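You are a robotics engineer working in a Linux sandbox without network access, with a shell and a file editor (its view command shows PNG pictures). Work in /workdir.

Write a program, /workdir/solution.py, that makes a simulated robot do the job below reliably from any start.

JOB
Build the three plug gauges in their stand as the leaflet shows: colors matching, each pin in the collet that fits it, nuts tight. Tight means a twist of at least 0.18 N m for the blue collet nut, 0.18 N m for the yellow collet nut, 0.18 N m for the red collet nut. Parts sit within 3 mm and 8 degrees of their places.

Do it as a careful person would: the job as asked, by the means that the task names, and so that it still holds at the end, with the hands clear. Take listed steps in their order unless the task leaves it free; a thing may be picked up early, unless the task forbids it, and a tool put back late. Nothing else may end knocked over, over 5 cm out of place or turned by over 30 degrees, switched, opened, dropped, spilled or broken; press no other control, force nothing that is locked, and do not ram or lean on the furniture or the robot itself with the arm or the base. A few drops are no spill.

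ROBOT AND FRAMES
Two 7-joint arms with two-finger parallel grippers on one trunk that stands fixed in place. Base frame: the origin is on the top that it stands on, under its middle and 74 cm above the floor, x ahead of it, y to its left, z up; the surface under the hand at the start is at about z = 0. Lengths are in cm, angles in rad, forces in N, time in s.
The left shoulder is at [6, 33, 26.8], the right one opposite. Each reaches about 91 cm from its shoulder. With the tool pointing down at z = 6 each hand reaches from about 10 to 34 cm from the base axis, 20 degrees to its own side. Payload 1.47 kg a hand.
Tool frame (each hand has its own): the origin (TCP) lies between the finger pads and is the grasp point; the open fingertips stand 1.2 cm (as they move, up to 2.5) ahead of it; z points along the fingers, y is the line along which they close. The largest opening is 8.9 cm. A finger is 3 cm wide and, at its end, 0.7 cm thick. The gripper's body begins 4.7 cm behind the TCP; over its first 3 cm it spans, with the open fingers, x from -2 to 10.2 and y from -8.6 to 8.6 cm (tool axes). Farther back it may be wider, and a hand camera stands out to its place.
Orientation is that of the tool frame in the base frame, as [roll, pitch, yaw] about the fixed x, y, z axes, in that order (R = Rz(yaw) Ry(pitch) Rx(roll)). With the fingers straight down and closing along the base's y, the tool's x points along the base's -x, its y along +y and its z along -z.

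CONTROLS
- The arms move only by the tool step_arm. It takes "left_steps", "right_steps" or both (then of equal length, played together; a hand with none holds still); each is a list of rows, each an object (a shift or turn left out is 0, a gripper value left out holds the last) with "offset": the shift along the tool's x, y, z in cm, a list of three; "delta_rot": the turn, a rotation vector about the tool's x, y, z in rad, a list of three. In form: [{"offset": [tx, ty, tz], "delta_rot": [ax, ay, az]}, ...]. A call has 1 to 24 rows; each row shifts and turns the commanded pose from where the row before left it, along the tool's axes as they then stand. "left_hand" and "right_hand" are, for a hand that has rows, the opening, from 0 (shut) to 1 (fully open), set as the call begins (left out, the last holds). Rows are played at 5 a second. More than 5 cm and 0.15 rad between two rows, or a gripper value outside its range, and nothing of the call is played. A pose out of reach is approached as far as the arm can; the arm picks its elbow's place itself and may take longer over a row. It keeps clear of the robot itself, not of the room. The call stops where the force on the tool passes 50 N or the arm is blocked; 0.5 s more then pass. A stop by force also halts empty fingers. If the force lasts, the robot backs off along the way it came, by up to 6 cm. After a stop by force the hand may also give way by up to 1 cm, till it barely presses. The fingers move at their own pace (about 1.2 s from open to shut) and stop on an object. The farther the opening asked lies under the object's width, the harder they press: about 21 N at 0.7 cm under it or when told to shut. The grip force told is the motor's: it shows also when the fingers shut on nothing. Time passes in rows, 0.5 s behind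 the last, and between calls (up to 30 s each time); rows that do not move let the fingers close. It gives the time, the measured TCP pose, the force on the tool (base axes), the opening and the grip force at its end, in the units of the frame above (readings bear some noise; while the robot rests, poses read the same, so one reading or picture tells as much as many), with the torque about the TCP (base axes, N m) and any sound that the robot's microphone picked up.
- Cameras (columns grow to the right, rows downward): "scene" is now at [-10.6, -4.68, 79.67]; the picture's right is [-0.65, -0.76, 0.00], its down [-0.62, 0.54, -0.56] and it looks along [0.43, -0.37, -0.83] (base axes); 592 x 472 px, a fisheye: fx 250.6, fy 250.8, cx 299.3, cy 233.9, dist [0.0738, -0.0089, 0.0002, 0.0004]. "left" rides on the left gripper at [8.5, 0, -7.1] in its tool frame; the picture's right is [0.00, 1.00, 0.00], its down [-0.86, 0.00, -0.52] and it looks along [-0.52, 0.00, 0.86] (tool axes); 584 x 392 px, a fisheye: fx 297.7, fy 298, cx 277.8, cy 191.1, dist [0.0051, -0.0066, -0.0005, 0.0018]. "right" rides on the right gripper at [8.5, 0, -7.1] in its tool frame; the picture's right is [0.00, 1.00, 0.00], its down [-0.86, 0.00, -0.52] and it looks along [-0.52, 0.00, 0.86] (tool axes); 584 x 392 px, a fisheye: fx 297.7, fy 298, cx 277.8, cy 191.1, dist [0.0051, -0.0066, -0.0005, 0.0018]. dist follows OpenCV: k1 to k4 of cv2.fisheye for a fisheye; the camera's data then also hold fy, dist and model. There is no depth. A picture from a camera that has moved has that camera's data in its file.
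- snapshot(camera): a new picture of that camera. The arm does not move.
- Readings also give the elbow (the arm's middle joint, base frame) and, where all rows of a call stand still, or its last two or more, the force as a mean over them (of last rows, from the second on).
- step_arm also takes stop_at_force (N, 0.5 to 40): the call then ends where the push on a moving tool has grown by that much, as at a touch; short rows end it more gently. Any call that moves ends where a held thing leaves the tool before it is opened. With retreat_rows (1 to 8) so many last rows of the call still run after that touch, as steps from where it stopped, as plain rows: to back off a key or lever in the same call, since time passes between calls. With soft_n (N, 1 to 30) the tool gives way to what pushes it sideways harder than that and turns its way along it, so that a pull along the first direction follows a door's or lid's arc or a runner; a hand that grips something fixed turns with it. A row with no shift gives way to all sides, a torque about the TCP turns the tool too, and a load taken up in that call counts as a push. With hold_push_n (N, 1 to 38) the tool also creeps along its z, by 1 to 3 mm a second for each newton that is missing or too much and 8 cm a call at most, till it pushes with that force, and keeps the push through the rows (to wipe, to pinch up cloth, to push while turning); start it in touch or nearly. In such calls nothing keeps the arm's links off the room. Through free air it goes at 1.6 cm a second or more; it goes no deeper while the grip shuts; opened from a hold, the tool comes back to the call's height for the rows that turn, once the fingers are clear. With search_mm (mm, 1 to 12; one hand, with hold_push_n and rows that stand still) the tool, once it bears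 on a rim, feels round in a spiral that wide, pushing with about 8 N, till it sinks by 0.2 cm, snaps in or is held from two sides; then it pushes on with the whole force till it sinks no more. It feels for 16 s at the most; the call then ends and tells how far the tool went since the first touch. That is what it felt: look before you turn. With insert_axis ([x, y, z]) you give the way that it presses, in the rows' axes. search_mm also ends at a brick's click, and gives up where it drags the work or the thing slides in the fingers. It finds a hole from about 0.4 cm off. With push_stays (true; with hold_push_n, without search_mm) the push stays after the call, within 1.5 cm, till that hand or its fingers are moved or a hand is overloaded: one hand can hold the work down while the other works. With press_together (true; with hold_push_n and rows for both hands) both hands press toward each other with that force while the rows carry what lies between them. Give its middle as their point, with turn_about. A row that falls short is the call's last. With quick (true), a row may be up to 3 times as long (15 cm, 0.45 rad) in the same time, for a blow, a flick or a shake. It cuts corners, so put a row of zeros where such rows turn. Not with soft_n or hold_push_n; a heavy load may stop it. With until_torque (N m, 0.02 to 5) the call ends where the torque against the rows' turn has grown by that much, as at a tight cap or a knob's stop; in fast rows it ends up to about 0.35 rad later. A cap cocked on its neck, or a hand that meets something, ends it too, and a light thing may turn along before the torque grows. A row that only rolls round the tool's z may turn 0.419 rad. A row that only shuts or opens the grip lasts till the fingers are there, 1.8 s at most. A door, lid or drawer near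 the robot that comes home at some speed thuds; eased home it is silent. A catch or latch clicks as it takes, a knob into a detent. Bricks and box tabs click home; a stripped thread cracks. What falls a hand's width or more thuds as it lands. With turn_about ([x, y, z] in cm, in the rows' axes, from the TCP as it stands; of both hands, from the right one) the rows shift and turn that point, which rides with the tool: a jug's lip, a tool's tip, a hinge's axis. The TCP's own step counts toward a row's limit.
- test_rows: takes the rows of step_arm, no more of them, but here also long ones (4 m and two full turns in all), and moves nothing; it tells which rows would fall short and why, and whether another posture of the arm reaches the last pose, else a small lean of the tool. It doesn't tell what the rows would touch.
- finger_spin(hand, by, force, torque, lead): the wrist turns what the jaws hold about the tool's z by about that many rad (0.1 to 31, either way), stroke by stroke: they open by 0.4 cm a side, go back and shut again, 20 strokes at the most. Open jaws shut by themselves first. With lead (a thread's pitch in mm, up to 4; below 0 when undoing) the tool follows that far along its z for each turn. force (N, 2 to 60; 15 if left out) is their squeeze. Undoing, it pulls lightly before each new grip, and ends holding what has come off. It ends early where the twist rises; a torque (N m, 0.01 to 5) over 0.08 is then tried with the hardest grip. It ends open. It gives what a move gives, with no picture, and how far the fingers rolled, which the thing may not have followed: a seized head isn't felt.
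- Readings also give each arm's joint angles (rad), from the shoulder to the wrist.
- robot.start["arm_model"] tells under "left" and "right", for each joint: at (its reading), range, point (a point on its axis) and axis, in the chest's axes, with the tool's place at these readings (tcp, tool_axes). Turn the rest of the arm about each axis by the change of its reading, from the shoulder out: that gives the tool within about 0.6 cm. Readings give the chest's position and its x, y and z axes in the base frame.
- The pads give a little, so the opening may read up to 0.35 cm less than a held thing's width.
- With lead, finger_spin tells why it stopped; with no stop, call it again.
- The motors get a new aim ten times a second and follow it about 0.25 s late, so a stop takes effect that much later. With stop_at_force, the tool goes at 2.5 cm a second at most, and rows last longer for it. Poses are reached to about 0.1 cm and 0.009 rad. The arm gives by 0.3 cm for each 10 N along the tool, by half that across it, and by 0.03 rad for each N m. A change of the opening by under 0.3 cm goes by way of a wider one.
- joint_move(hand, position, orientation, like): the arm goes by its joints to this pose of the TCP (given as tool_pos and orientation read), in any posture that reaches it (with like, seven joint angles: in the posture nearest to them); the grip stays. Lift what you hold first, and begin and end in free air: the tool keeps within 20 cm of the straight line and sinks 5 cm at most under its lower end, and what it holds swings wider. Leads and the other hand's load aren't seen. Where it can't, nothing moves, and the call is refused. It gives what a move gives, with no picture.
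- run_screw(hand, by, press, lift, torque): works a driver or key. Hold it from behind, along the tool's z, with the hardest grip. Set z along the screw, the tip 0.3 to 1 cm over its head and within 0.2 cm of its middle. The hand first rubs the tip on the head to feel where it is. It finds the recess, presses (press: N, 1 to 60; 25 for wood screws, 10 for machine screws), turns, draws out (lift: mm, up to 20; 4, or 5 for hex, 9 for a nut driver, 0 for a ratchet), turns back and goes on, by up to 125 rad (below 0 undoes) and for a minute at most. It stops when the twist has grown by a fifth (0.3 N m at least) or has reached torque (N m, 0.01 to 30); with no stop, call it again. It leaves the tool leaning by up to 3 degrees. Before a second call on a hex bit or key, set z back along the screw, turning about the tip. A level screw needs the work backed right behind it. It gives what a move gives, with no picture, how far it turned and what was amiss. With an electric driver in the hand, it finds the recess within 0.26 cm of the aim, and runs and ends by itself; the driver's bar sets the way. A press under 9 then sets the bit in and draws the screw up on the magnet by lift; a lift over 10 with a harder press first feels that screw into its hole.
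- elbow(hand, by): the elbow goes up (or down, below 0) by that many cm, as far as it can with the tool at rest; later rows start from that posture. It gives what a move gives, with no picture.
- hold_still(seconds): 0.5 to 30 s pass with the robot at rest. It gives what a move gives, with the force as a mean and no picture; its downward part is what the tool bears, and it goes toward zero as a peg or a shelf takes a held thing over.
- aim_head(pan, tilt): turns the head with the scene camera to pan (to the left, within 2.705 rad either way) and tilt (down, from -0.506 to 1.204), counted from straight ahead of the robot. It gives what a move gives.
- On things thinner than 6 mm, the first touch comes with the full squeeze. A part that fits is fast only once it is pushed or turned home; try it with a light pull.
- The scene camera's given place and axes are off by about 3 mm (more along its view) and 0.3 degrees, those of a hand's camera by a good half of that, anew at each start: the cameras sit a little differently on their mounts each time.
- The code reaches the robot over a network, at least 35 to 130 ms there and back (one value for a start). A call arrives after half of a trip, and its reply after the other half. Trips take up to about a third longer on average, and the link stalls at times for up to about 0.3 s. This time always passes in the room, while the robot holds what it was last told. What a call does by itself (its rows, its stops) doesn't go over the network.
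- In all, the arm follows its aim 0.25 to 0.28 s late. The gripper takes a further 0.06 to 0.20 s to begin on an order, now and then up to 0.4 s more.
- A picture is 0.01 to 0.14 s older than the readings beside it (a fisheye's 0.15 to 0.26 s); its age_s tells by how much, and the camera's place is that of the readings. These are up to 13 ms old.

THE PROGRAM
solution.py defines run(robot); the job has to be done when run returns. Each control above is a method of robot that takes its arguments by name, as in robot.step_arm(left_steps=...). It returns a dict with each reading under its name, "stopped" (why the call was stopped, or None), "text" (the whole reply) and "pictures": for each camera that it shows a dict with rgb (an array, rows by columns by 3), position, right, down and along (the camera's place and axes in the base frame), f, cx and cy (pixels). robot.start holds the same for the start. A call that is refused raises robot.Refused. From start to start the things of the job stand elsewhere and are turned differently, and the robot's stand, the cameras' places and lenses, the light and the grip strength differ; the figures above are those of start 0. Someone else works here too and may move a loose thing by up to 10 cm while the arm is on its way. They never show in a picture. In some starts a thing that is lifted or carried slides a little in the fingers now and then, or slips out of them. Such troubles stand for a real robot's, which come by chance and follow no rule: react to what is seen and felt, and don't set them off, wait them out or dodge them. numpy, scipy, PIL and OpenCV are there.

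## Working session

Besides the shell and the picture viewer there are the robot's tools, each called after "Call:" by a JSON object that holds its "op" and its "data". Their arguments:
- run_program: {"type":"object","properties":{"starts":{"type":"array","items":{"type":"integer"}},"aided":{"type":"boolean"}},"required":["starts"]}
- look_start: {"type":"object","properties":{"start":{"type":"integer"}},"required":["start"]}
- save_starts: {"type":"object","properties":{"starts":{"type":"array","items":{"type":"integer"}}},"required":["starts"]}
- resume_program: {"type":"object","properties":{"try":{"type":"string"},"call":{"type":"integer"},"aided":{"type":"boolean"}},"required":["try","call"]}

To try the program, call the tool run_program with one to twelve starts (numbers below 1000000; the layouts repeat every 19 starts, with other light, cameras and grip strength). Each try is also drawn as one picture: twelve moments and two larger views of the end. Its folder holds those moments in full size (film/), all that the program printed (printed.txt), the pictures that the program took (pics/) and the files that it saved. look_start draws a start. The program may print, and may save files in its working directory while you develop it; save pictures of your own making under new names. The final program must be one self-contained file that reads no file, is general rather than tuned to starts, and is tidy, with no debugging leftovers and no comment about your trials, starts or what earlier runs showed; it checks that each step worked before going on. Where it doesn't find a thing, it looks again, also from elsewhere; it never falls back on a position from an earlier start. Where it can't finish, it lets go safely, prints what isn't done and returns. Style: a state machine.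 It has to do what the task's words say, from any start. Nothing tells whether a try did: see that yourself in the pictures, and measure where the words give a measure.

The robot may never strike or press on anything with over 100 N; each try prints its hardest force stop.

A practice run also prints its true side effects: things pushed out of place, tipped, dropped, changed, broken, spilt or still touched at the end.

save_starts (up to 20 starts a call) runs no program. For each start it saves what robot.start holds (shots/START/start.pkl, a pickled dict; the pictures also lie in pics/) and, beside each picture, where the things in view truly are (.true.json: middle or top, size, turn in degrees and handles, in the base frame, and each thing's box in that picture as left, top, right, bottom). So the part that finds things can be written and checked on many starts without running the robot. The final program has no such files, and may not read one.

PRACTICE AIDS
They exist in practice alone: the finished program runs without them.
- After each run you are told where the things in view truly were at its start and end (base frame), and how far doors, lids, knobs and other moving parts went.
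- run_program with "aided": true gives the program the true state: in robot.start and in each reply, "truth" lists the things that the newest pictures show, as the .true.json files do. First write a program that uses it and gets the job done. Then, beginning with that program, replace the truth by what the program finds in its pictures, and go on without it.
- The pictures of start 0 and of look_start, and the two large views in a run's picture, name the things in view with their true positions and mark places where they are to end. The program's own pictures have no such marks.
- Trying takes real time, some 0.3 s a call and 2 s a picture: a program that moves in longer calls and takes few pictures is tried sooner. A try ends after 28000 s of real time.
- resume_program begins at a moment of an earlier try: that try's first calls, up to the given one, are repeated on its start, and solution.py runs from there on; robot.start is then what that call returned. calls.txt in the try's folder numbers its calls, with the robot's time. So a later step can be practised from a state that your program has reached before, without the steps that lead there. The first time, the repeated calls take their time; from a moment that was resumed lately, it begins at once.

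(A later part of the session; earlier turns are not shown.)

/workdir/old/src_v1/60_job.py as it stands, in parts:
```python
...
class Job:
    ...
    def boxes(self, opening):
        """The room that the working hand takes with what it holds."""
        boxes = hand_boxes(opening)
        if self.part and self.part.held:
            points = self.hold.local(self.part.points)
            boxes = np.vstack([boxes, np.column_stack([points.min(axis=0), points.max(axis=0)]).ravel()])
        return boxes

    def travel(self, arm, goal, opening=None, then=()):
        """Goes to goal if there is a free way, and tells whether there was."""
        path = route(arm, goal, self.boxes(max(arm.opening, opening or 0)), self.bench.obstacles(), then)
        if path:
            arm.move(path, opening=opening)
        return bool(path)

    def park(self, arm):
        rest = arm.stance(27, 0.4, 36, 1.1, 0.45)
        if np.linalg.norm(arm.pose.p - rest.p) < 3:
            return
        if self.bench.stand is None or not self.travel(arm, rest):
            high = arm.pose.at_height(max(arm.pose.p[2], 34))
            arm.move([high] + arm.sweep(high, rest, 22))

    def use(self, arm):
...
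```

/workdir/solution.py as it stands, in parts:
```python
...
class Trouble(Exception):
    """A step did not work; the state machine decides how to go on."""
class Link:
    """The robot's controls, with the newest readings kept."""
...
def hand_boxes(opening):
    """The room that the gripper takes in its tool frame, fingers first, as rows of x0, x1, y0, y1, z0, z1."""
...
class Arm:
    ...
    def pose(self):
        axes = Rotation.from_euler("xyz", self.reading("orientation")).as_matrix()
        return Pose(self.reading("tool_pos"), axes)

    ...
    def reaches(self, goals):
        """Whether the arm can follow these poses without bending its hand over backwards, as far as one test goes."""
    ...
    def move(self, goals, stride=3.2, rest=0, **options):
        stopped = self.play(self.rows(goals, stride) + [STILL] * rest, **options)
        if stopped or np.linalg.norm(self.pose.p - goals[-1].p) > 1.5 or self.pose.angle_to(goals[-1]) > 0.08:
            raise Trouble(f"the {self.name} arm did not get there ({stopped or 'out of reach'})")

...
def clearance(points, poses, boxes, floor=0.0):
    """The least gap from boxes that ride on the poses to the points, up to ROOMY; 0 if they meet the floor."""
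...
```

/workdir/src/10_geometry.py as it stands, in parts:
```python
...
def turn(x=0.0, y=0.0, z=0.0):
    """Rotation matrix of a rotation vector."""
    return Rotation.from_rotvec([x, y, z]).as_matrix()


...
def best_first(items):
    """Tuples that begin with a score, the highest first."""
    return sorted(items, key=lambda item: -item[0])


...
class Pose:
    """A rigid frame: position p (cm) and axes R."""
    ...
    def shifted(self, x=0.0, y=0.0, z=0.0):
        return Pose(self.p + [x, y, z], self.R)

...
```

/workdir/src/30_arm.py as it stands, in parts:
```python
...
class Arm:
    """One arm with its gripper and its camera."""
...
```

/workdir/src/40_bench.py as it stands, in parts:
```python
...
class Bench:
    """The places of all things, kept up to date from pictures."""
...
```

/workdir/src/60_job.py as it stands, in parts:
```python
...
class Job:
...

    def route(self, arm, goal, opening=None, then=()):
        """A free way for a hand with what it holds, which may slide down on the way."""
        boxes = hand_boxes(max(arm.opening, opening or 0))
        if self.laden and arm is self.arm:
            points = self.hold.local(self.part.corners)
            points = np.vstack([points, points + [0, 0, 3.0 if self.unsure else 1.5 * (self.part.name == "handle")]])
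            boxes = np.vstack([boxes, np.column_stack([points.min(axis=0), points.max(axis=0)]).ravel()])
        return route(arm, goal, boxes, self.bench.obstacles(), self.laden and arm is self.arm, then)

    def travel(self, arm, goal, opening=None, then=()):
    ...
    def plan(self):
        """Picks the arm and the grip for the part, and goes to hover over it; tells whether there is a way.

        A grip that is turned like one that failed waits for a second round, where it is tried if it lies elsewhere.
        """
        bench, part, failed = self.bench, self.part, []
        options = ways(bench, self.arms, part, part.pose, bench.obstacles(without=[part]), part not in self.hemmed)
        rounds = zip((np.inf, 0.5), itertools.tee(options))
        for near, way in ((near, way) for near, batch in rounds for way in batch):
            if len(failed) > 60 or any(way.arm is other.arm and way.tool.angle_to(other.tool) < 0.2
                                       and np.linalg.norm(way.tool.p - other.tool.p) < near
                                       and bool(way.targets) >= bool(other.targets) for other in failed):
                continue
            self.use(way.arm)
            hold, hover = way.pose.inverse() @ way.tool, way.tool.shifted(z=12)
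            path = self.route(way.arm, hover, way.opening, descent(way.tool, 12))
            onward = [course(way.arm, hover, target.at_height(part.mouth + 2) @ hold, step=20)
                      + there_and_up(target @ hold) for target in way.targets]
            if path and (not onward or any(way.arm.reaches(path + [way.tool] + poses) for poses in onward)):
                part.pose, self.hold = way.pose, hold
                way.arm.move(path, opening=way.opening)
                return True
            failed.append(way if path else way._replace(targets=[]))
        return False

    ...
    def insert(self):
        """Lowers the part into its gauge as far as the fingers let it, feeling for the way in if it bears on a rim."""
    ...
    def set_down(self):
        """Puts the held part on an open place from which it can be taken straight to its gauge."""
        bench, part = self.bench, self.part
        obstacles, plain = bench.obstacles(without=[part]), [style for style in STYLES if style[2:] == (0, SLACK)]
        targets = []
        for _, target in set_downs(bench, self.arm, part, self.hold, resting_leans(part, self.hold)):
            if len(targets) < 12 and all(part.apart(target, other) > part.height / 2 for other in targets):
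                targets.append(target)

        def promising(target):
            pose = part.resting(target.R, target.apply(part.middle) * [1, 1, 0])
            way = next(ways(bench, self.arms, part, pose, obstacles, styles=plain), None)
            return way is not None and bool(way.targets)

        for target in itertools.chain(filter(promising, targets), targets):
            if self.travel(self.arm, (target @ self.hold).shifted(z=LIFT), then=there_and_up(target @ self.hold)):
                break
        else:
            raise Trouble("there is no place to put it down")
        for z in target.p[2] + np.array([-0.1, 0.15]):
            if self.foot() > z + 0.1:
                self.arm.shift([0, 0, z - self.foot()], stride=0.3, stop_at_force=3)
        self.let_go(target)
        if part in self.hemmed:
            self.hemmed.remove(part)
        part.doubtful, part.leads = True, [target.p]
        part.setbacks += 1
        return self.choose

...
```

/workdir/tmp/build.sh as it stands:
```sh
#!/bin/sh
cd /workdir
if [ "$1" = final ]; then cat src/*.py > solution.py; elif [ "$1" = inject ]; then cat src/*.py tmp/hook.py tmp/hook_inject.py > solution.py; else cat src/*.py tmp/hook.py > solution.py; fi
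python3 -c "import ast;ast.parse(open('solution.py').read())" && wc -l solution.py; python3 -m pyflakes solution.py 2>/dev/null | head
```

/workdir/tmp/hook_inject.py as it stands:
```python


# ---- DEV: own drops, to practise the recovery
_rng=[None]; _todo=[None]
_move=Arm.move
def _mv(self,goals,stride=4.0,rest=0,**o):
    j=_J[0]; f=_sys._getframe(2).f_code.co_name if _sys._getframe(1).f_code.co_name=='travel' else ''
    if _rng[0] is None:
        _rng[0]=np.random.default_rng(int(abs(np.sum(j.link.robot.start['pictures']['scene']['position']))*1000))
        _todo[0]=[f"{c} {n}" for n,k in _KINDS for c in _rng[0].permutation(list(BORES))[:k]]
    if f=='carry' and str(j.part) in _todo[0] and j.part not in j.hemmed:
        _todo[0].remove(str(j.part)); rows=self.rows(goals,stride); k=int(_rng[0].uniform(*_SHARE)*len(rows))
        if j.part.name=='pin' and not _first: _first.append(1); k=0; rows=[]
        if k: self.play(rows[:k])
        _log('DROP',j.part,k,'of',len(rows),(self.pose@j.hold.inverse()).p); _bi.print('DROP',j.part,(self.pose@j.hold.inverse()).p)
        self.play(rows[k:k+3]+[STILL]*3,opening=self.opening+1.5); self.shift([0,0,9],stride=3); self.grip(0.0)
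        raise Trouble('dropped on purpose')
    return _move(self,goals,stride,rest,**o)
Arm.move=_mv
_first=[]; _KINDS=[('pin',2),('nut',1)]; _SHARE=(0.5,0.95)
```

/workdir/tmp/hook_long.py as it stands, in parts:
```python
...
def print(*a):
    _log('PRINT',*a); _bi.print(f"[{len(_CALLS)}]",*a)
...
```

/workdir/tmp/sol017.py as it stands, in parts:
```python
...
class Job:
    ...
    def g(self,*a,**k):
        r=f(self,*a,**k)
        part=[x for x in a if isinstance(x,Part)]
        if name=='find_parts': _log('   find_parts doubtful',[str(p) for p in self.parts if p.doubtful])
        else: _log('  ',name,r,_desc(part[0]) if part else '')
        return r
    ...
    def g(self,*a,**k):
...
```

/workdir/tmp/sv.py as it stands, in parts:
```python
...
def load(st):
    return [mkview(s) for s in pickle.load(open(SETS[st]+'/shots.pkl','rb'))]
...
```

```bash
cd /workdir && tmp/build.sh final; sed -n '/APPROACH/,$p' runs/038_start178/log.txt | cut -c1-220 | tail -90
```

```text
2020 solution.py
[571]    test right hand would fall short: row 1 (row 1: the arm would meet the other arm; short by 21.1 cm and 0.0 rad; another posture of the arm reaches the last pose)
[572]    test right hand would fall short: row 1 (row 1: the arm would meet the other arm; short by 20.6 cm and 0.0 rad; another posture of the arm reaches the last pose)
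[573]    test right hand would fall short: row 1, 2, 3, 4, 5, 6, 7, 8, 9 (row 1: the arm would meet the other arm; short by 23.1 cm and 0.0 rad; another posture of the arm reaches the last pose)
[574]    test right hand would fall short: row 1, 2, 3, 4, 5, 6, 7, 8, 9 (row 1: the arm would meet the other arm; short by 23.1 cm and 0.0 rad; another posture of the arm reaches the last pose)
[575]    test right hand would fall short: row 1, 2, 3, 4, 5, 6, 7, 8, 9 (row 1: the arm would meet the other arm; short by 21.1 cm and 0.0 rad; another posture of the arm reaches the last pose)
[576]    test right hand would fall short: row 1, 2, 3, 4, 5, 6, 7, 8, 9 (row 1: the arm would meet the other arm; short by 20.6 cm and 0.0 rad; another posture of the arm reaches the last pose)
[577]    test right hand would fall short: row 1, 2, 3 (row 1: the arm would meet the other arm; short by 23.1 cm and 0.0 rad; another posture of the arm reaches the last pose)
[578]    test right hand would fall short: row 1, 2, 3 (row 1: the arm would meet the other arm; short by 23.1 cm and 0.0 rad; another posture of the arm reaches the last pose)
[579]    test right hand would fall short: row 1, 2 (row 1: the arm would meet the other arm; short by 21.1 cm and 0.0 rad; another posture of the arm reaches the last pose)
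[580]    test right hand would fall short: row 1, 2 (row 1: the arm would meet the other arm; short by 20.6 cm and 0.0 rad; another posture of the arm reaches the last pose)
[581]    test right hand would fall short: row 1, 2 (row 1: the arm would meet the other arm; short by 22.1 cm and 0.0 rad; another posture of the arm reaches the last pose)
[582]    test right hand would fall short: row 1, 2 (row 1: the arm would meet the other arm; short by 22.1 cm and 0.0 rad; another posture of the arm reaches the last pose)
[583]    test right hand would fall short: row 1, 2 (row 1: the arm would meet the other arm; short by 21.1 cm and 0.0 rad; another posture of the arm reaches the last pose)
[584]    test right hand would fall short: row 1, 2, 3, 4 (row 1: the arm would meet the other arm; short by 20.6 cm and 0.0 rad; another posture of the arm reaches the last pose)
[585]    test right hand would fall short: row 1, 2 (row 1: the arm would meet the other arm; short by 22.1 cm and 0.0 rad; another posture of the arm reaches the last pose)
[586]    test right hand would fall short: row 1, 2 (row 1: the arm would meet the other arm; short by 22.1 cm and 0.0 rad; another posture of the arm reaches the last pose)
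[587]    test right hand would fall short: row 1, 2 (row 1: the arm would meet the other arm; short by 21.1 cm and 0.0 rad; another posture of the arm reaches the last pose)
[588]    test right hand would fall short: row 1, 2 (row 1: the arm would meet the other arm; short by 20.6 cm and 0.0 rad; another posture of the arm reaches the last pose)
[589]    test right hand would fall short: row 1 (row 1: the arm would meet the other arm; short by 21.1 cm and 0.0 rad; another posture of the arm reaches the last pose)
[590]    test right hand would fall short: row 1 (row 1: the arm would meet the other arm; short by 21.1 cm and 0.0 rad; another posture of the arm reaches the last pose)
[591]    test right hand would fall short: row 1 (row 1: the arm would meet the other arm; short by 21.1 cm and 0.0 rad; another posture of the arm reaches the last pose)
[592]    test right hand would fall short: row 1 (row 1: the arm would meet the other arm; short by 20.6 cm and 0.0 rad; another posture of the arm reaches the last pose)
[593]    test right hand would fall short: row 1, 2, 3 (row 1: the arm would meet the other arm; short by 22.1 cm and 0.0 rad; another posture of the arm reaches the last pose)
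[594]    test right hand would fall short: row 1, 2, 3 (row 1: the arm would meet the other arm; short by 22.1 cm and 0.0 rad; another posture of the arm reaches the last pose)
[595]    test right hand would fall short: row 1, 2, 3 (row 1: the arm would meet the other arm; short by 21.1 cm and 0.0 rad; another posture of the arm reaches the last pose)
[596]    test right hand would fall short: row 1, 2, 3, 4, 5, 6 (row 1: the arm would meet the other arm; short by 20.6 cm and 0.0 rad; another posture of the arm reaches the last pose)
[597]    test right hand would fall short: row 1, 2 (row 1: the arm would meet the other arm; short by 23.1 cm and 0.0 rad; another posture of the arm reaches the last pose)
[598]    test right hand would fall short: row 1, 2 (row 1: the arm would meet the other arm; short by 23.1 cm and 0.0 rad; another posture of the arm reaches the last pose)
[599]    test right hand would fall short: row 1, 2 (row 1: the arm would meet the other arm; short by 21.1 cm and 0.0 rad; another posture of the arm reaches the last pose)
[600]    test right hand would fall short: row 1, 2, 3 (row 1: the arm would meet the other arm; short by 20.6 cm and 0.0 rad; another posture of the arm reaches the last pose)
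[601]    test right hand would fall short: row 1 (row 1: the arm would meet the other arm; short by 21.1 cm and 0.0 rad; another posture of the arm reaches the last pose)
[602]    test right hand would fall short: row 1 (row 1: the arm would meet the other arm; short by 21.1 cm and 0.0 rad; another posture of the arm reaches the last pose)
[603]    test right hand would fall short: row 1 (row 1: the arm would meet the other arm; short by 21.1 cm and 0.0 rad; another posture of the arm reaches the last pose)
[604]    test right hand would fall short: row 1 (row 1: the arm would meet the other arm; short by 20.6 cm and 0.0 rad; another posture of the arm reaches the last pose)
[605]    test right hand would fall short: row 1, 2 (row 1: the arm would meet the other arm; short by 22.1 cm and 0.0 rad; another posture of the arm reaches the last pose)
[606]    test right hand would fall short: row 1, 2 (row 1: the arm would meet the other arm; short by 22.1 cm and 0.0 rad; another posture of the arm reaches the last pose)
[607]    test right hand would fall short: row 1, 2 (row 1: the arm would meet the other arm; short by 21.1 cm and 0.0 rad; another posture of the arm reaches the last pose)
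[608]    test right hand would fall short: row 1, 2 (row 1: the arm would meet the other arm; short by 20.6 cm and 0.0 rad; another posture of the arm reaches the last pose)
[609]    test right hand would fall short: row 1, 2, 4, 5, 6, 7, 8, 9, 10 (row 1: the arm would meet the other arm; short by 22.1 cm and 0.0 rad; no clear posture reaches the last pose from here; it does with the tool tu
[610]    test right hand would fall short: row 1, 2, 4, 5, 6, 7, 8, 9, 10 (row 1: the arm would meet the other arm; short by 22.1 cm and 0.0 rad; no clear posture reaches the last pose from here; it does with the tool tu
[611]    test right hand would fall short: row 1, 2, 3, 4, 5, 6, 7, 8, 9 (row 1: the arm would meet the other arm; short by 21.1 cm and 0.0 rad; no clear posture reaches the last pose from here; it does with the tool tur
[612]    test right hand would fall short: row 1, 2, 3, 4, 5, 6, 7, 8, 9 (row 1: the arm would meet the other arm; short by 20.6 cm and 0.0 rad; no clear posture reaches the last pose from here; it does with the tool tur
[613]    test right hand would fall short: row 1, 2 (row 1: the arm would meet the other arm; short by 21.1 cm and 0.0 rad; another posture of the arm reaches the last pose)
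[614]    test right hand would fall short: row 1, 2 (row 1: the arm would meet the other arm; short by 21.1 cm and 0.0 rad; another posture of the arm reaches the last pose)
[615]    test right hand would fall short: row 1, 6, 7 (row 1: the arm would meet the other arm; short by 21.1 cm and 0.0 rad; another posture of the arm reaches the last pose)
[616]    test right hand would fall short: row 1, 5, 6, 7 (row 1: the arm would meet the other arm; short by 20.6 cm and 0.0 rad; another posture of the arm reaches the last pose)
[617]    test right hand would fall short: row 1, 2 (row 1: the arm would meet the other arm; short by 22.1 cm and 0.0 rad; another posture of the arm reaches the last pose)
[618]    test right hand would fall short: row 1, 2 (row 1: the arm would meet the other arm; short by 22.1 cm and 0.0 rad; another posture of the arm reaches the last pose)
[619]    test right hand would fall short: row 1, 2, 5, 6 (row 1: the arm would meet the other arm; short by 21.1 cm and 0.0 rad; another posture of the arm reaches the last pose)
[620]    test right hand would fall short: row 1, 2, 3, 4, 5, 6, 7 (row 1: the arm would meet the other arm; short by 20.6 cm and 0.0 rad; another posture of the arm reaches the last pose)
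[620] PRINT set_down (blue handle): there is no place to put it down
[620] RECOVER blue handle right t=432.4
[621]    step_arm {'stop_at_force': 4} [16.31, 28.14, 15.02] F [0.1, -0.1, -1.3] o 2.39 28.3 stopped in row 13 (right hand): the force on the tool changed by as much as was asked; the commanded pose now lies on the row's
[622]    SOUND ['heard: thud']
[622]    step_arm {'right_hand': 0.47078651685393264} [16.31, 28.14, 15.01] F [0.2, -0.1, -0.2] o 4.21 0.1  {'heard': 'thud'}
[624] SURVEY blue handle right t=460.2
[628]    joint_move {'hand': 'right', 'position': [31.03, -43.5, 36.09], 'orientation': [3.141, -0.454, 1.644], 'like': [-0.4, -0.5, 0.0, 2.1, -0.3, 1.7, -2.1]} [31.05, -43.52, 36.1] F [0.1, 1.1, 0.7] o 4.21 0.1  
[629]    aim_head {'pan': 0, 'tilt': 1.2} [31.05, -43.51, 36.11] F [-0.8, -0.1, -0.1] o 4.21 0.0  
[630]    hold_still {'seconds': 0.5} [31.05, -43.51, 36.11] F [-0.5, 0.2, 0.0] o 4.21 0.2  
[637]    step_arm {'left_hand': 1.0} [31.06, -43.51, 36.11] F [0.5, -0.3, 0.1] o 4.21 0.2  
[643]    step_arm {'right_hand': 1.0} [27.61, -10.63, 35.85] F [0.1, 0.2, 1.1] o 8.87 0.0  
[647]    fit map_table [ 0.27  0.04 -0.  ] sup 0.54 seen 0.46
[647]    find_block True 
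[647]    find_parts doubtful ['blue handle', 'red handle']
[649]    step_arm {'left_hand': 1.0} [30.74, -43.75, 36.2] F [-0.4, -0.4, -0.4] o 8.87 0.1  
[655]    step_arm {'right_hand': 1.0} [44.06, -14.45, 35.78] F [-0.6, 0.6, -0.9] o 8.87 0.0  
[659]    fit map_table [ 0.    0.04 -0.01] sup 0.48 seen 0.52
[659]    find_block True 
[659]    find_parts doubtful ['blue handle', 'red handle']
[661]    step_arm {'left_hand': 1.0} [31.19, -43.86, 36.24] F [-0.5, 0.5, 0.0] o 8.87 0.0  
[667]    step_arm {'right_hand': 1.0} [13.77, -8.3, 35.96] F [0.2, -0.4, 0.0] o 8.87 0.1  
[671]    fit map_table [ 0.07  0.03 -0.01] sup 0.44 seen 0.45
[671]    find_block True 
[671]    find_parts doubtful ['blue handle', 'red handle']
[673]    step_arm {'left_hand': 1.0} [30.97, -43.42, 35.95] F [0.6, 0.9, -0.5] o 8.87 0.2  
[679]    step_arm {'right_hand': 1.0} [15.66, -58.18, 36.04] F [-0.6, 0.2, 0.0] o 8.87 0.0  
[683]    fit map_table [ 0.07  0.03 -0.01] sup 0.44 seen 0.36
[683]    find_block True 
[683]    find_parts doubtful ['blue handle', 'red handle']
[683] PRINT Traceback (most recent call last):
  File "solution.py", line 2106, in run
    try: Job(robot).run()
         ~~~~~~~~~~~~~~^^
  File "solution.py", line 1492, in run
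    state = state()
  File "solution.py", line 2118, in _stop
    _bi.print('STOP',self.bench.parts[0],self.bench.parts[0].seated); raise RuntimeError('stop')
                                                                      ^^^^^^^^^^^^^^^^^^^^^^^^^^
RuntimeError: stop
```

```bash
cd /workdir && cp old/final_d.py solution.py; sed -n '/APPROACH/,$p' runs/038_start178/log.txt | grep -v " test " | cut -c1-230 | head -70; sed -n '/GRASP/,$p' runs/038_start178/log.txt | grep " test " | head -4 | cut -c1-230; grep -n "^LIFT\|^PATIENCE" src/*.py
```

```text
[67] APPROACH blue handle left t=245.5
[87]    step_arm {'right_hand': 0.5110322788025412} [22.01, -0.31, 18.15] F [1.8, 0.0, 0.1] o 4.53 0.0  
[88]    step_arm {'right_hand': 0.5110322788025412} [16.23, 28.08, 14.6] F [0.3, 0.7, -0.3] o 4.53 0.1  
[88]    plan right [16.33 27.98  2.89] yaw 2.22 lean -0.25 hold [-0.   1.7  2.1] -1.82 cpu 2.4
[90]    find_parts doubtful []
[90]    refine 0.8682797868675161 [15.1  29.63  1.19] yaw 127 tilt 90
[93]    find_parts doubtful []
[93]    refine 0.9411033054567733 [15.07 29.67  1.19] yaw 127 tilt 90
[93] GRASP blue handle right t=267.8
[96]    step_arm {'stop_at_force': 6} [16.22, 28.06, 2.87] F [0.0, 0.0, -0.6] o 4.53 0.0  
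[97]    step_arm {'right_hand': 0.0} [16.26, 28.07, 2.91] F [-0.2, -0.3, 1.2] o 2.78 28.0  
[99] CARRY blue handle right t=277.8
[101] PRINT carry (blue handle): it does not sit in the fingers as it should
[101] RECOVER blue handle right t=278.8
[102] SET_DOWN blue handle right t=280.9
[134] PRINT set_down (blue handle): there is no place to put it down
[134] RECOVER blue handle right t=280.9
[135] SET_DOWN blue handle right t=297.6
[167] PRINT set_down (blue handle): there is no place to put it down
[167] RECOVER blue handle right t=297.6
[168] SET_DOWN blue handle right t=313.4
[230] PRINT set_down (blue handle): there is no place to put it down
[230] RECOVER blue handle right t=313.4
[231] SET_DOWN blue handle right t=333.5
[295] PRINT set_down (blue handle): there is no place to put it down
[295] RECOVER blue handle right t=333.5
[296] SET_DOWN blue handle right t=351.5
[360] PRINT set_down (blue handle): there is no place to put it down
[360] RECOVER blue handle right t=351.5
[361] SET_DOWN blue handle right t=370.8
[425] PRINT set_down (blue handle): there is no place to put it down
[425] RECOVER blue handle right t=370.8
[426] SET_DOWN blue handle right t=391.6
[490] PRINT set_down (blue handle): there is no place to put it down
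[490] RECOVER blue handle right t=391.6
[491] SET_DOWN blue handle right t=412.3
[555] PRINT set_down (blue handle): there is no place to put it down
[555] RECOVER blue handle right t=412.3
[556] SET_DOWN blue handle right t=432.4
[620] PRINT set_down (blue handle): there is no place to put it down
[620] RECOVER blue handle right t=432.4
[621]    step_arm {'stop_at_force': 4} [16.31, 28.14, 15.02] F [0.1, -0.1, -1.3] o 2.39 28.3 stopped in row 13 (right hand): the force on the tool changed by as much as was asked; the commanded pose now lies on the row's line, as 
[622]    SOUND ['heard: thud']
[622]    step_arm {'right_hand': 0.47078651685393264} [16.31, 28.14, 15.01] F [0.2, -0.1, -0.2] o 4.21 0.1  {'heard': 'thud'}
[624] SURVEY blue handle right t=460.2
[628]    joint_move {'hand': 'right', 'position': [31.03, -43.5, 36.09], 'orientation': [3.141, -0.454, 1.644], 'like': [-0.4, -0.5, 0.0, 2.1, -0.3, 1.7, -2.1]} [31.05, -43.52, 36.1] F [0.1, 1.1, 0.7] o 4.21 0.1  
[629]    aim_head {'pan': 0, 'tilt': 1.2} [31.05, -43.51, 36.11] F [-0.8, -0.1, -0.1] o 4.21 0.0  
[630]    hold_still {'seconds': 0.5} [31.05, -43.51, 36.11] F [-0.5, 0.2, 0.0] o 4.21 0.2  
[637]    step_arm {'left_hand': 1.0} [31.06, -43.51, 36.11] F [0.5, -0.3, 0.1] o 4.21 0.2  
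[643]    step_arm {'right_hand': 1.0} [27.61, -10.63, 35.85] F [0.1, 0.2, 1.1] o 8.87 0.0  
[647]    fit map_table [ 0.27  0.04 -0.  ] sup 0.54 seen 0.46
[647]    find_block True 
[647]    find_parts doubtful ['blue handle', 'red handle']
[649]    step_arm {'left_hand': 1.0} [30.74, -43.75, 36.2] F [-0.4, -0.4, -0.4] o 8.87 0.1  
[655]    step_arm {'right_hand': 1.0} [44.06, -14.45, 35.78] F [-0.6, 0.6, -0.9] o 8.87 0.0  
[659]    fit map_table [ 0.    0.04 -0.01] sup 0.48 seen 0.52
[659]    find_block True 
[659]    find_parts doubtful ['blue handle', 'red handle']
[661]    step_arm {'left_hand': 1.0} [31.19, -43.86, 36.24] F [-0.5, 0.5, 0.0] o 8.87 0.0  
[667]    step_arm {'right_hand': 1.0} [13.77, -8.3, 35.96] F [0.2, -0.4, 0.0] o 8.87 0.1  
[671]    fit map_table [ 0.07  0.03 -0.01] sup 0.44 seen 0.45
[671]    find_block True 
[671]    find_parts doubtful ['blue handle', 'red handle']
[673]    step_arm {'left_hand': 1.0} [30.97, -43.42, 35.95] F [0.6, 0.9, -0.5] o 8.87 0.2  
[679]    step_arm {'right_hand': 1.0} [15.66, -58.18, 36.04] F [-0.6, 0.2, 0.0] o 8.87 0.0  
[683]    fit map_table [ 0.07  0.03 -0.01] sup 0.44 seen 0.36
[683]    find_block True 
[683]    find_parts doubtful ['blue handle', 'red handle']
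[683] PRINT Traceback (most recent call last):
  File "solution.py", line 2106, in run
[103]    test right hand would fall short: row 1 (row 1: the arm would meet the other arm; short by 20.1 cm and 0.0 rad; another posture of the arm reaches the last pose)
[104]    test right hand would fall short: row 1, 3, 4 (row 1: the arm would meet the other arm; short by 20.1 cm and 0.0 rad; another posture of the arm reaches the last pose)
[105]    test right hand would fall short: row 1 (row 1: the arm would meet the other arm; short by 20.1 cm and 0.0 rad; another posture of the arm reaches the last pose)
[106]    test right hand would fall short: row 1 (row 1: the arm would meet the other arm; short by 20.1 cm and 0.0 rad; another posture of the arm reaches the last pose)
src/05_const.py:15:LIFT = 3.3        # a part is carried this high, just clear of the small parts, where the way is free
src/05_const.py:16:PATIENCE = 10     # setbacks with one part before it is given up
```

View /workdir/runs/038_start178/film.png

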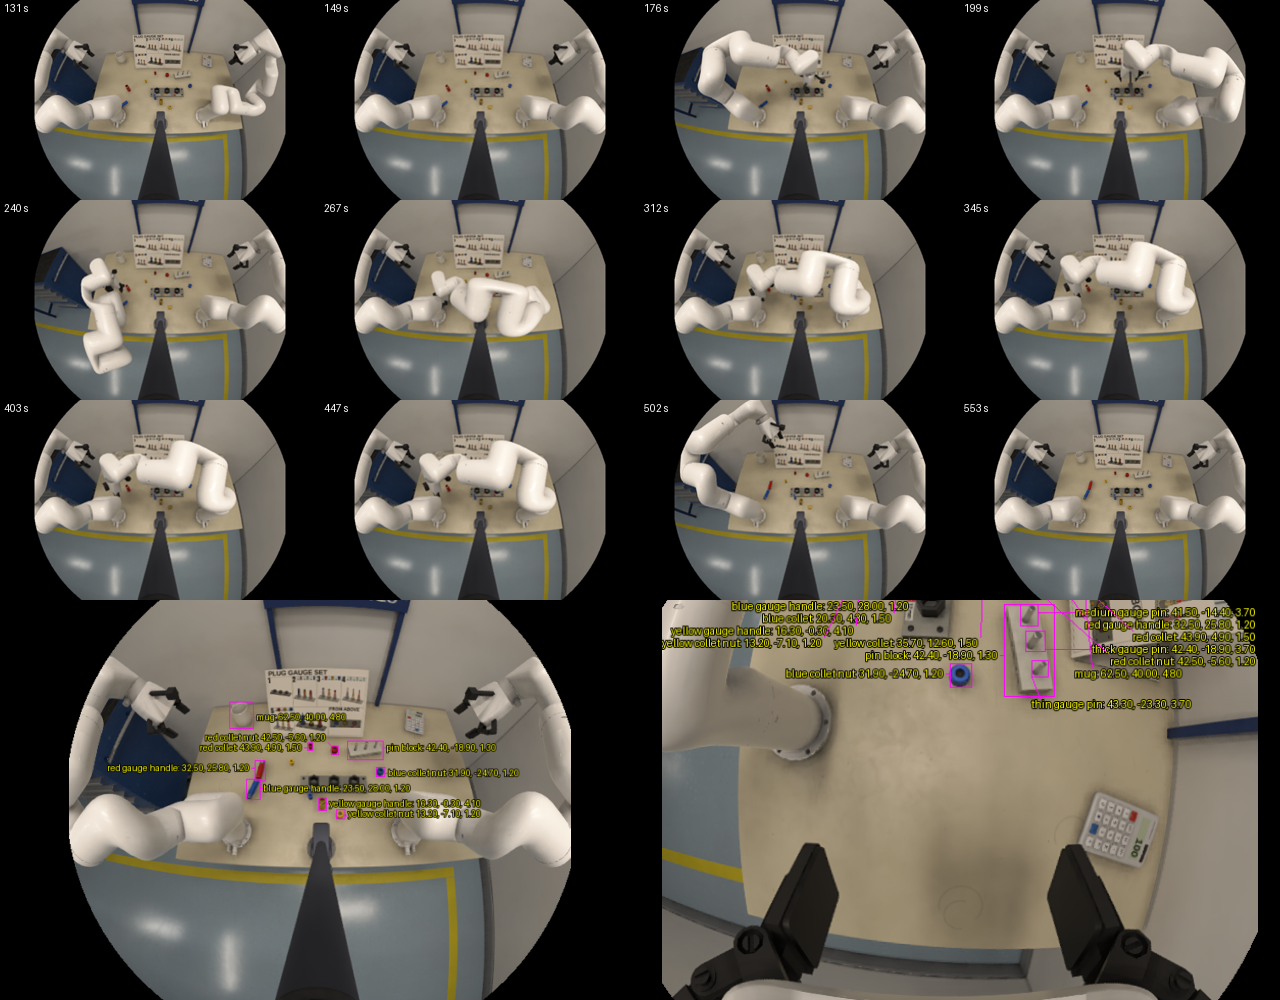

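```bash
cd /workdir && python3 - <<'EOF'
p='src/60_job.py'
s=open(p).read()
def rep(a,b):
    global s
    assert s.count(a)==1,a
    s=s.replace(a,b)
rep('''    def route(self, arm, goal, opening=None, then=()):
        """A free way for a hand with what it holds, which may slide down on the way."""
        boxes''','''    def bulk(self, arm, opening=None):
        """The room that a hand takes with what it holds, which may slide down on the way."""
        boxes''')
rep('''        return route(arm, goal, boxes, self.bench.obstacles(), self.laden and arm is self.arm, then)
''','''        return boxes

    def route(self, arm, goal, opening=None, then=()):
        return route(arm, goal, self.bulk(arm, opening), self.bench.obstacles(), self.laden and arm is self.arm, then)

    def step_clear(self):
        """Takes the working hand a step to where it has more room, as no route begins close beside a tall thing."""
        arm, obstacles, boxes, options = self.arm, self.bench.obstacles(), self.bulk(self.arm), []
        for yaw in np.linspace(0, 2 * np.pi, 16, endpoint=False):
            poses = [arm.pose.shifted(*turn(z=yaw) @ [far, 0, 0]) for far in range(1, 8)]
            gaps = [clearance(obstacles, [pose], boxes, -np.inf) for pose in poses]
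            if min(gaps[2:]) > 0.4 and clearance(obstacles, poses, hand_boxes(arm.opening)) > 0.1:
                options.append((sum(gaps), poses[-1]))
        goal = next((pose for _, pose in best_first(options) if arm.reaches([pose])), None)
        if goal:
            arm.move([goal], stride=0.5, stop_at_force=8)
''')
rep('''        else:
            raise Trouble("there is no place to put it down")''','''        else:
            self.step_clear()
            raise Trouble("there is no place to put it down")''')
rep('''        A grip that is turned like one that failed waits for a second round, where it is tried if it lies elsewhere.
''','''        Grips that are turned like one that failed are passed over; after some setbacks they get a second round.
''')
rep('''zip((np.inf, 0.5), itertools.tee(options))''','''zip((np.inf, 0.5)[:1 + (part.setbacks > 2)], itertools.tee(options))''')
open(p,'w').write(s)
EOF
grep -n "def best_first" -A3 src/*.py; grep -n "^class Pose" -A8 src/10_geometry.py | head -14; grep -n "def obstacles" -A16 src/40_bench.py; grep -n "__len__\|__bool__" src/*.py
cat > tmp/hook_stop2.py <<EOF


_ch=Job.choose
def _stop(self):
    if self.bench.parts[0].setbacks==0: self.bench.parts[0].setbacks=3
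    if self.bench.parts[0].seated:
        _bi.print('STOP',self.bench.parts[0],self.bench.parts[0].seated); raise RuntimeError('stop')
    return _ch(self)
_stop.__name__='choose'
Job.choose=_stop
_rc=Job.recover
def _rec(self):
    if self.setbacks>3 or _time.time()-_T0>480: raise RuntimeError('stop')
    return _rc(self)
_rec.__name__='recover'
Job.recover=_rec
_T0=_time.time()
_c2=Link.__call__
def _c3(self,control,**k):
    if len(_CALLS)>420: raise RuntimeError('too many')
    return _c2(self,control,**k)
Link.__call__=_c3
_run0=run
def run(robot):
$(cat tmp/armmodel.txt)
    robot.start['pictures']={n:robot.snapshot(camera=n)['pictures'][n] for n in('left','right')}
    _run0(robot)
EOF
cat src/*.py tmp/hook_long.py tmp/hook_stop2.py > solution.py; python3 -c "import ast;ast.parse(open('solution.py').read())"; awk 'length>120' src/*.py
```

```text
src/10_geometry.py:28:def best_first(items):
src/10_geometry.py-29-    """Tuples that begin with a score, the highest first."""
src/10_geometry.py-30-    return sorted(items, key=lambda item: -item[0])
src/10_geometry.py-31-
38:class Pose:
39-    """A rigid frame: position p (cm) and axes R."""
40-
41-    def __init__(self, p=(0, 0, 0), R=None):
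42-        self.p = np.array(p, float)
43-        self.R = np.eye(3) if R is None else np.array(R, float)
44-
45-    def __matmul__(self, other):
46-        return Pose(self.p + self.R @ other.p, self.R @ other.R)
61:    def obstacles(self, without=()):
62-        """Points on everything that a hand could hit."""
63-        clouds = [self.clutter]
64-        for pose, solids in self.furniture():
65-            for solid in solids:
66-                if solid not in self.surfaces:
67-                    self.surfaces[solid] = solid.surface(0.6 if solid.corners[:, 2].max() < 12 else 1.2)
68-                clouds.append(pose.apply(self.surfaces[solid]))
69-        clouds += [part.pose.apply(part.points) for part in self.parts
70-                   if part.pose is not None and not part.held and part not in without]
71-        return np.vstack(clouds)
72-
73-    def built(self, parts):
74-        """Points on these parts as they will stand in the gauges."""
75-        clouds = [self.socket(part.colour, part.seat).apply(part.points) for part in parts]
76-        return np.vstack([np.zeros((0, 3)), *clouds])
77-
```

```bash
cd /workdir && cat src/*.py > tmp/sol_e.py && cat > tmp/t110.py <<'EOF'
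import sys,pickle,time; sys.path.insert(0,'tmp')
import numpy as np, sol_e as S
np.set_printoptions(precision=2,suppress=True,linewidth=200)
st=pickle.load(open('runs/038_start178/states.pkl','rb')); start,calls=pickle.load(open('runs/038_start178/calls.pkl','rb'))
s=st[101]
P=lambda t: None if t is None else S.Pose(*t)
class L:
    readings=s['readings']
def mk(name):
    a=S.Arm.__new__(S.Arm); a.link=L; a.name=name; m=start['arm_model'][name]
    a.base=np.array(m['point'][0][:2],float); a.side=np.sign(a.base[1]); a.wrist_sense=-np.sign(np.dot(m['axis'][6],m['tool_axes'][2])); return a
j=S.Job.__new__(S.Job); j.arms=[mk('left'),mk('right')]; b=j.bench=S.Bench([a.base for a in j.arms])
b.stand,b.block,b.leaflet=P(s['stand']),P(s['block']),P(s['leaflet']); b.sockets=s['sockets']; b.holes=s['holes']; b.clutter=s['clutter']; b.top=s['top']
for p,(pose,seated,held,doubt) in zip(b.parts,s['parts']): p.pose,p.seated,p.held,p.doubtful=P(pose),seated,held,doubt
j.part=b.parts[0]; j.arm=j.arms[1]; j.hold=P(s['hold']); j.unsure=True
L.readings=dict(s['readings']); L.readings['right_tool_pos']=list(np.array(L.readings['right_tool_pos'])+[0,0,3.3])
print(j.arm.pose.p,j.arm.opening,S.clearance(b.obstacles(),[j.arm.pose],j.bulk(j.arm),-np.inf))
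def reaches(self,g): print('test',g[0].p,S.clearance(b.obstacles(),[g[0]],j.bulk(j.arm),-np.inf)); return False
S.Arm.reaches=reaches
t=time.time(); j.step_clear(); print(time.time()-t)
EOF
python3 tmp/t110.py
```

```text
[16.35 27.95  9.38] 2.39 0.07918702337476446
test [22.82 30.63  9.38] 2.0
test [21.3  23.    9.38] 2.0
test [21.3  32.9   9.38] 2.0
test [22.82 25.27  9.38] 1.3861617924043759
test [23.35 27.95  9.38] 0.8902977902958847
test [19.03 21.48  9.38] 2.0
test [16.35 20.95  9.38] 2.0
test [19.03 34.42  9.38] 0.9847569072532384
0.3604416847229004
```

Call:
{"op": "resume_program", "data": {"try": "035_start178", "call": 87}}

```text
start 178: the program ran to its end; ended at 442 s after 217 calls; force stops 0; side effects: none; picture: runs/039_start178/film.png
truly, at the start (base frame, cm): blue gauge handle middle [19.6, 26.5, 4.1], turned -155.0 degrees; blue collet middle [20.3, 4.3, 1.5], turned -145.0 degrees; thin gauge pin middle [43.3, -23.3, 3.7], turned -79.0 degrees; yellow gauge handle middle [16.3, -0.3, 4.1], turned -14.0 degrees; yellow collet middle [35.7, 12.6, 1.5], turned 50.0 degrees; medium gauge pin middle [41.5, -14.4, 3.7], turned -79.0 degrees; red gauge handle middle [27.9, 26.3, 4.1], turned -144.0 degrees; red collet middle [43.9, 4.9, 1.5], turned 10.0 degrees; thick gauge pin middle [42.4, -18.9, 3.7], turned -79.0 degrees; blue collet nut middle [31.9, -24.7, 1.2], turned 124.0 degrees; yellow collet nut middle [13.2, -7.1, 1.2], turned 22.0 degrees; red collet nut middle [42.5, -5.6, 1.2], turned 57.0 degrees; leaflet middle [59.8, 2.1, 13.3], turned -90.0 degrees; pin block middle [42.4, -18.9, 1.3], turned -79.0 degrees; mug middle [62.5, 40.0, 4.8], turned 50.0 degrees
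truly, at the end (base frame, cm): blue gauge handle middle [26.5, 3.0, 5.3], turned 150.0 degrees; blue collet middle [20.3, 4.3, 1.5], turned -145.0 degrees; thin gauge pin middle [43.3, -23.3, 3.7], turned -79.0 degrees; yellow gauge handle middle [16.3, -0.3, 4.1], turned -14.0 degrees; yellow collet middle [35.7, 12.6, 1.5], turned 50.0 degrees; medium gauge pin middle [41.5, -14.4, 3.7], turned -79.0 degrees; red gauge handle middle [27.9, 26.3, 4.1], turned -144.0 degrees; red collet middle [43.9, 4.9, 1.5], turned 10.0 degrees; thick gauge pin middle [42.4, -18.9, 3.7], turned -79.0 degrees; blue collet nut middle [31.9, -24.7, 1.2], turned 124.0 degrees; yellow collet nut middle [13.2, -7.1, 1.2], turned 22.0 degrees; red collet nut middle [42.5, -5.6, 1.2], turned 57.0 degrees; pin block middle [42.4, -18.9, 1.3], turned -79.0 degrees; leaflet middle [59.8, 2.1, 13.3], turned -90.0 degrees; mug middle [62.5, 40.0, 4.8], turned 50.0 degrees
[101] carry (blue handle): it does not sit in the fingers as it should
STOP blue handle True
[215] Traceback (most recent call last):
  File "solution.py", line 2122, in run
    try: Job(robot).run()
         ~~~~~~~~~~~~~~^^
  File "solution.py", line 1492, in run
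    state = state()
  File "solution.py", line 2135, in _stop
    _bi.print('STOP',self.bench.parts[0],self.bench.parts[0].seated); raise RuntimeError('stop')
                                                                      ^^^^^^^^^^^^^^^^^^^^^^^^^^
RuntimeError: stop
```

```bash
cd /workdir && cp old/final_d.py solution.py; sed -n '/GRASP/,$p' runs/039_start178/log.txt | grep -v " test " | cut -c1-200 | head -90
```

```text
[93] GRASP blue handle right t=262.3
[95]    step_arm {'stop_at_force': 6} [16.19, 28.08, 2.78] F [-0.7, -0.2, -0.1] o 4.54 0.1  
[97]    step_arm {'right_hand': 0.0} [16.28, 28.13, 2.94] F [-0.2, -0.5, 0.1] o 2.78 27.9  
[99] CARRY blue handle right t=272.2
[101] PRINT carry (blue handle): it does not sit in the fingers as it should
[101] RECOVER blue handle right t=273.2
[102] SET_DOWN blue handle right t=275.2
[107]    step_arm {'stop_at_force': 8} [21.92, 18.1, 6.79] F [0.8, -0.3, 2.5] o 2.35 28.3  
[108]    step_arm {'stop_at_force': 3} [21.9, 18.08, 6.8] F [0.0, -0.2, -0.1] o 2.35 28.4 stopped in row 2 (right hand): the force on the tool changed by as much as was asked; the commanded pose now l
[109]    step_arm {'stop_at_force': 3} [21.83, 17.98, 6.79] F [0.0, 0.2, 0.5] o 2.35 28.2 stopped in row 2 (right hand): the force on the tool changed by as much as was asked; the commanded pose now l
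[110]    step_arm {'right_hand': 0.4662921348314607} [21.83, 17.98, 6.78] F [-0.6, 1.1, -0.5] o 4.12 0.0  
[113] EXAMINE blue handle right t=289.8
[117]    joint_move {'hand': 'right', 'position': [30.83, -43.44, 36.08], 'orientation': [-3.138, -0.448, 1.641], 'like': [-0.4, -0.5, 0.0, 2.1, -0.3, 1.7, -2.1]} [30.81, -43.4, 36.11] F [-0.4, 0.0, -
[119]    step_arm {'left_hand': 0.6741573033707865} [25.08, 17.92, 16.86] F [-1.0, 0.3, -0.5] o 6.0 0.0  
[123]    step_arm {'left_hand': 0.6741573033707865} [15.52, 15.53, 17.19] F [-0.8, 0.3, -0.5] o 6.0 0.1  
[127]    step_arm {'left_hand': 0.6741573033707865} [22.43, 18.38, 16.87] F [0.4, -0.1, 0.4] o 6.0 0.1  
[128]    step_arm {'left_hand': 0.6741573033707865} [20.03, 23.07, 16.87] F [-0.1, -0.6, 1.4] o 6.0 0.1  
[130]    find_parts doubtful ['blue handle']
[130]    identify True [24.52 14.64  1.19] yaw 178 tilt 90
[130] APPROACH blue handle left t=322.1
[134]    joint_move {'hand': 'left', 'position': [30.9, 43.48, 36.06], 'orientation': [-3.14, -0.452, -1.646], 'like': [-0.4, -0.5, 0.0, 2.1, -0.3, 1.7, -2.1]} [30.9, 43.47, 36.05] F [0.8, -0.9, 0.0] 
[155]    step_arm {'right_hand': 0.5110322788025413} [22.62, 14.72, 14.76] F [-0.5, -0.1, -0.3] o 4.51 0.1  
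[156]    step_arm {'right_hand': 0.5110322788025413} [22.6, 14.65, 14.75] F [0.0, -1.2, 0.0] o 4.51 0.2  
[156]    plan right [22.47 14.7   3.01] yaw 3.11 lean 0.50 hold [0.   1.82 6.15] -1.07 cpu 5.0
[158]    find_parts doubtful []
[158]    refine 0.8597806468946204 [24.54 14.67  1.19] yaw 178 tilt 90
[161]    find_parts doubtful ['blue handle']
[161]    refine 0.8949043273925781 [16.32 10.59  1.19] yaw 169 tilt 90
[161] EXAMINE blue handle right t=351.0
[165]    joint_move {'hand': 'right', 'position': [30.91, -43.44, 36.14], 'orientation': [3.138, -0.452, 1.646], 'like': [-0.4, -0.5, 0.0, 2.1, -0.3, 1.7, -2.1]} [30.97, -43.5, 36.07] F [0.7, 0.3, 0.3
[167]    step_arm {'left_hand': 0.6741573033707865} [11.37, 10.62, 17.13] F [-0.6, 0.1, 0.0] o 6.0 0.0  
[171]    step_arm {'left_hand': 0.6741573033707865} [20.71, 10.62, 16.95] F [0.3, -0.1, 0.4] o 6.0 0.0  
[172]    step_arm {'left_hand': 0.6741573033707865} [21.13, 10.61, 16.94] F [-0.1, -0.2, -0.6] o 6.0 0.1  
[176]    step_arm {'left_hand': 0.6741573033707865} [16.31, 5.52, 16.96] F [-0.1, 0.1, -0.4] o 6.0 0.1  
[178]    find_parts doubtful ['blue handle']
[178]    identify True [16.35 10.55  1.19] yaw 169 tilt 90
[178] APPROACH blue handle left t=378.9
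[185]    step_arm {'right_hand': 0.5110322788025413} [14.76, 10.99, 15.03] F [-1.0, 0.4, -0.2] o 4.51 0.1  
[186]    step_arm {'right_hand': 0.5110322788025413} [14.79, 10.92, 14.96] F [0.3, -0.1, 0.2] o 4.51 0.1  
[186]    plan right [14.78 10.84  2.99] yaw 2.96 lean 0.75 hold [-0.    1.8   5.69] -0.82 cpu 5.8
[188]    find_parts doubtful []
[188]    refine 0.8221650145369578 [16.33 10.59  1.19] yaw 169 tilt 90
[191]    find_parts doubtful []
[191]    refine 0.7761267228560014 [16.33 10.57  1.19] yaw 169 tilt 90
[191] GRASP blue handle right t=404.4
[193]    step_arm {'stop_at_force': 6} [14.8, 10.78, 2.98] F [0.4, -0.6, -0.2] o 4.51 0.0  
[195]    step_arm {'right_hand': 0.0} [14.73, 10.88, 3.0] F [-0.2, 0.7, 0.1] o 2.76 27.9  
[197] CARRY blue handle right t=413.5
[199]    hold [0.02 1.81 5.77] lean -0.821 [0.7  0.51 0.32 0.47 0.32 0.22 0.3  0.17]
[203]    step_arm {'stop_at_force': 8} [24.73, 3.9, 11.08] F [0.1, -0.8, -0.8] o 2.76 28.1  
[203] INSERT blue handle right t=426.1
[206]    hold [0.02 1.78 5.79] lean -0.813 [0.52 0.3  0.34 0.43 0.5  0.53 0.47 0.26]
[206]    fit aim [ 0.04 -0.03] sup 0.98 seen 0.99
[208]    step_arm {'stop_at_force': 4} [25.02, 3.9, 7.01] F [-0.1, 0.5, -0.2] o 2.76 27.8 stopped in row 14 (right hand): the force on the tool changed by as much as was asked; the commanded pose now 
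[209]    step_arm {'hold_push_n': 7} [25.01, 3.92, 6.99] F [-2.4, -2.3, 6.4] o 2.76 28.2  
[210]    step_arm {'right_hand': 0.5123595505617977} [25.0, 3.92, 6.99] F [0.3, -0.2, 0.0] o 4.58 0.0  
[213] CONFIRM blue handle right t=441.1
[215]    best in_gauge [-0.01  0.   -0.01] sup 0.87
[215]    in_gauge 1.1884498020198908 [26.56  2.98  5.3 ] yaw 60 tilt 0
[215] PRINT Traceback (most recent call last):
  File "solution.py", line 2122, in run
    try: Job(robot).run()
         ~~~~~~~~~~~~~~^^
  File "solution.py", line 1492, in run
    state = state()
  File "solution.py", line 2135, in _stop
    _bi.print('STOP',self.bench.parts[0],self.bench.parts[0].seated); raise RuntimeError('stop')
                                                                      ^^^^^^^^^^^^^^^^^^^^^^^^^^
RuntimeError: stop
```

```bash
cd /workdir && cmp solution.py old/final_d.py && echo "solution = final_d"; cat src/*.py > old/final_e.py; diff old/final_d.py old/final_e.py; python3 -m pyflakes old/final_e.py; awk 'length>120' old/final_e.py; ls runs | tail -4
```

```text
solution = final_d
1505,1506c1505,1506
<     def route(self, arm, goal, opening=None, then=()):
<         """A free way for a hand with what it holds, which may slide down on the way."""
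---
>     def bulk(self, arm, opening=None):
>         """The room that a hand takes with what it holds, which may slide down on the way."""
1512c1512,1527
<         return route(arm, goal, boxes, self.bench.obstacles(), self.laden and arm is self.arm, then)
---
>         return boxes
> 
>     def route(self, arm, goal, opening=None, then=()):
>         return route(arm, goal, self.bulk(arm, opening), self.bench.obstacles(), self.laden and arm is self.arm, then)
> 
>     def step_clear(self):
>         """Takes the working hand a step to where it has more room, as no route begins close beside a tall thing."""
>         arm, obstacles, boxes, options = self.arm, self.bench.obstacles(), self.bulk(self.arm), []
>         for yaw in np.linspace(0, 2 * np.pi, 16, endpoint=False):
>             poses = [arm.pose.shifted(*turn(z=yaw) @ [far, 0, 0]) for far in range(1, 8)]
>             gaps = [clearance(obstacles, [pose], boxes, -np.inf) for pose in poses]
>             if min(gaps[2:]) > 0.4 and clearance(obstacles, poses, hand_boxes(arm.opening)) > 0.1:
>                 options.append((sum(gaps), poses[-1]))
>         goal = next((pose for _, pose in best_first(options) if arm.reaches([pose])), None)
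>         if goal:
>             arm.move([goal], stride=0.5, stop_at_force=8)
1691c1706,1709
<         """Picks the arm and the grip for the part, and goes to hover over it; tells whether there is a way."""
---
>         """Picks the arm and the grip for the part, and goes to hover over it; tells whether there is a way.
> 
>         Grips that are turned like one that failed are passed over; after some setbacks they get a second round.
>         """
1693c1711,1713
<         for way in ways(bench, self.arms, part, part.pose, bench.obstacles(without=[part]), part not in self.hemmed):
---
>         options = ways(bench, self.arms, part, part.pose, bench.obstacles(without=[part]), part not in self.hemmed)
>         rounds = zip((np.inf, 0.5)[:1 + (part.setbacks > 2)], itertools.tee(options))
>         for near, way in ((near, way) for near, batch in rounds for way in batch):
1694a1715
>                                        and np.linalg.norm(way.tool.p - other.tool.p) < near
1929a1951
>             self.step_clear()
036_start178
037_start178
038_start178
039_start178
python3.13: No module named pyflakes
```

```bash
cd /workdir && cmp solution.py runs/035_start176/solution.py && echo "identical to the tried version"; grep -n "open(\|pickle\|truth\|DEV\|imwrite\|np.load" solution.py; grep -n "^TWIST\|^import\|^from" solution.py; python3 -c "import solution; print(solution.run)"
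```

```text
identical to the tried version
3:import collections
4:import contextlib
5:import copy
6:import itertools
8:import cv2
9:import numpy as np
10:from scipy import ndimage, spatial
11:from scipy.spatial.transform import Rotation
14:TWIST = 0.26      # N m put on a nut; 0.18 is tight
<function run at 0x7f2877982c00>
```

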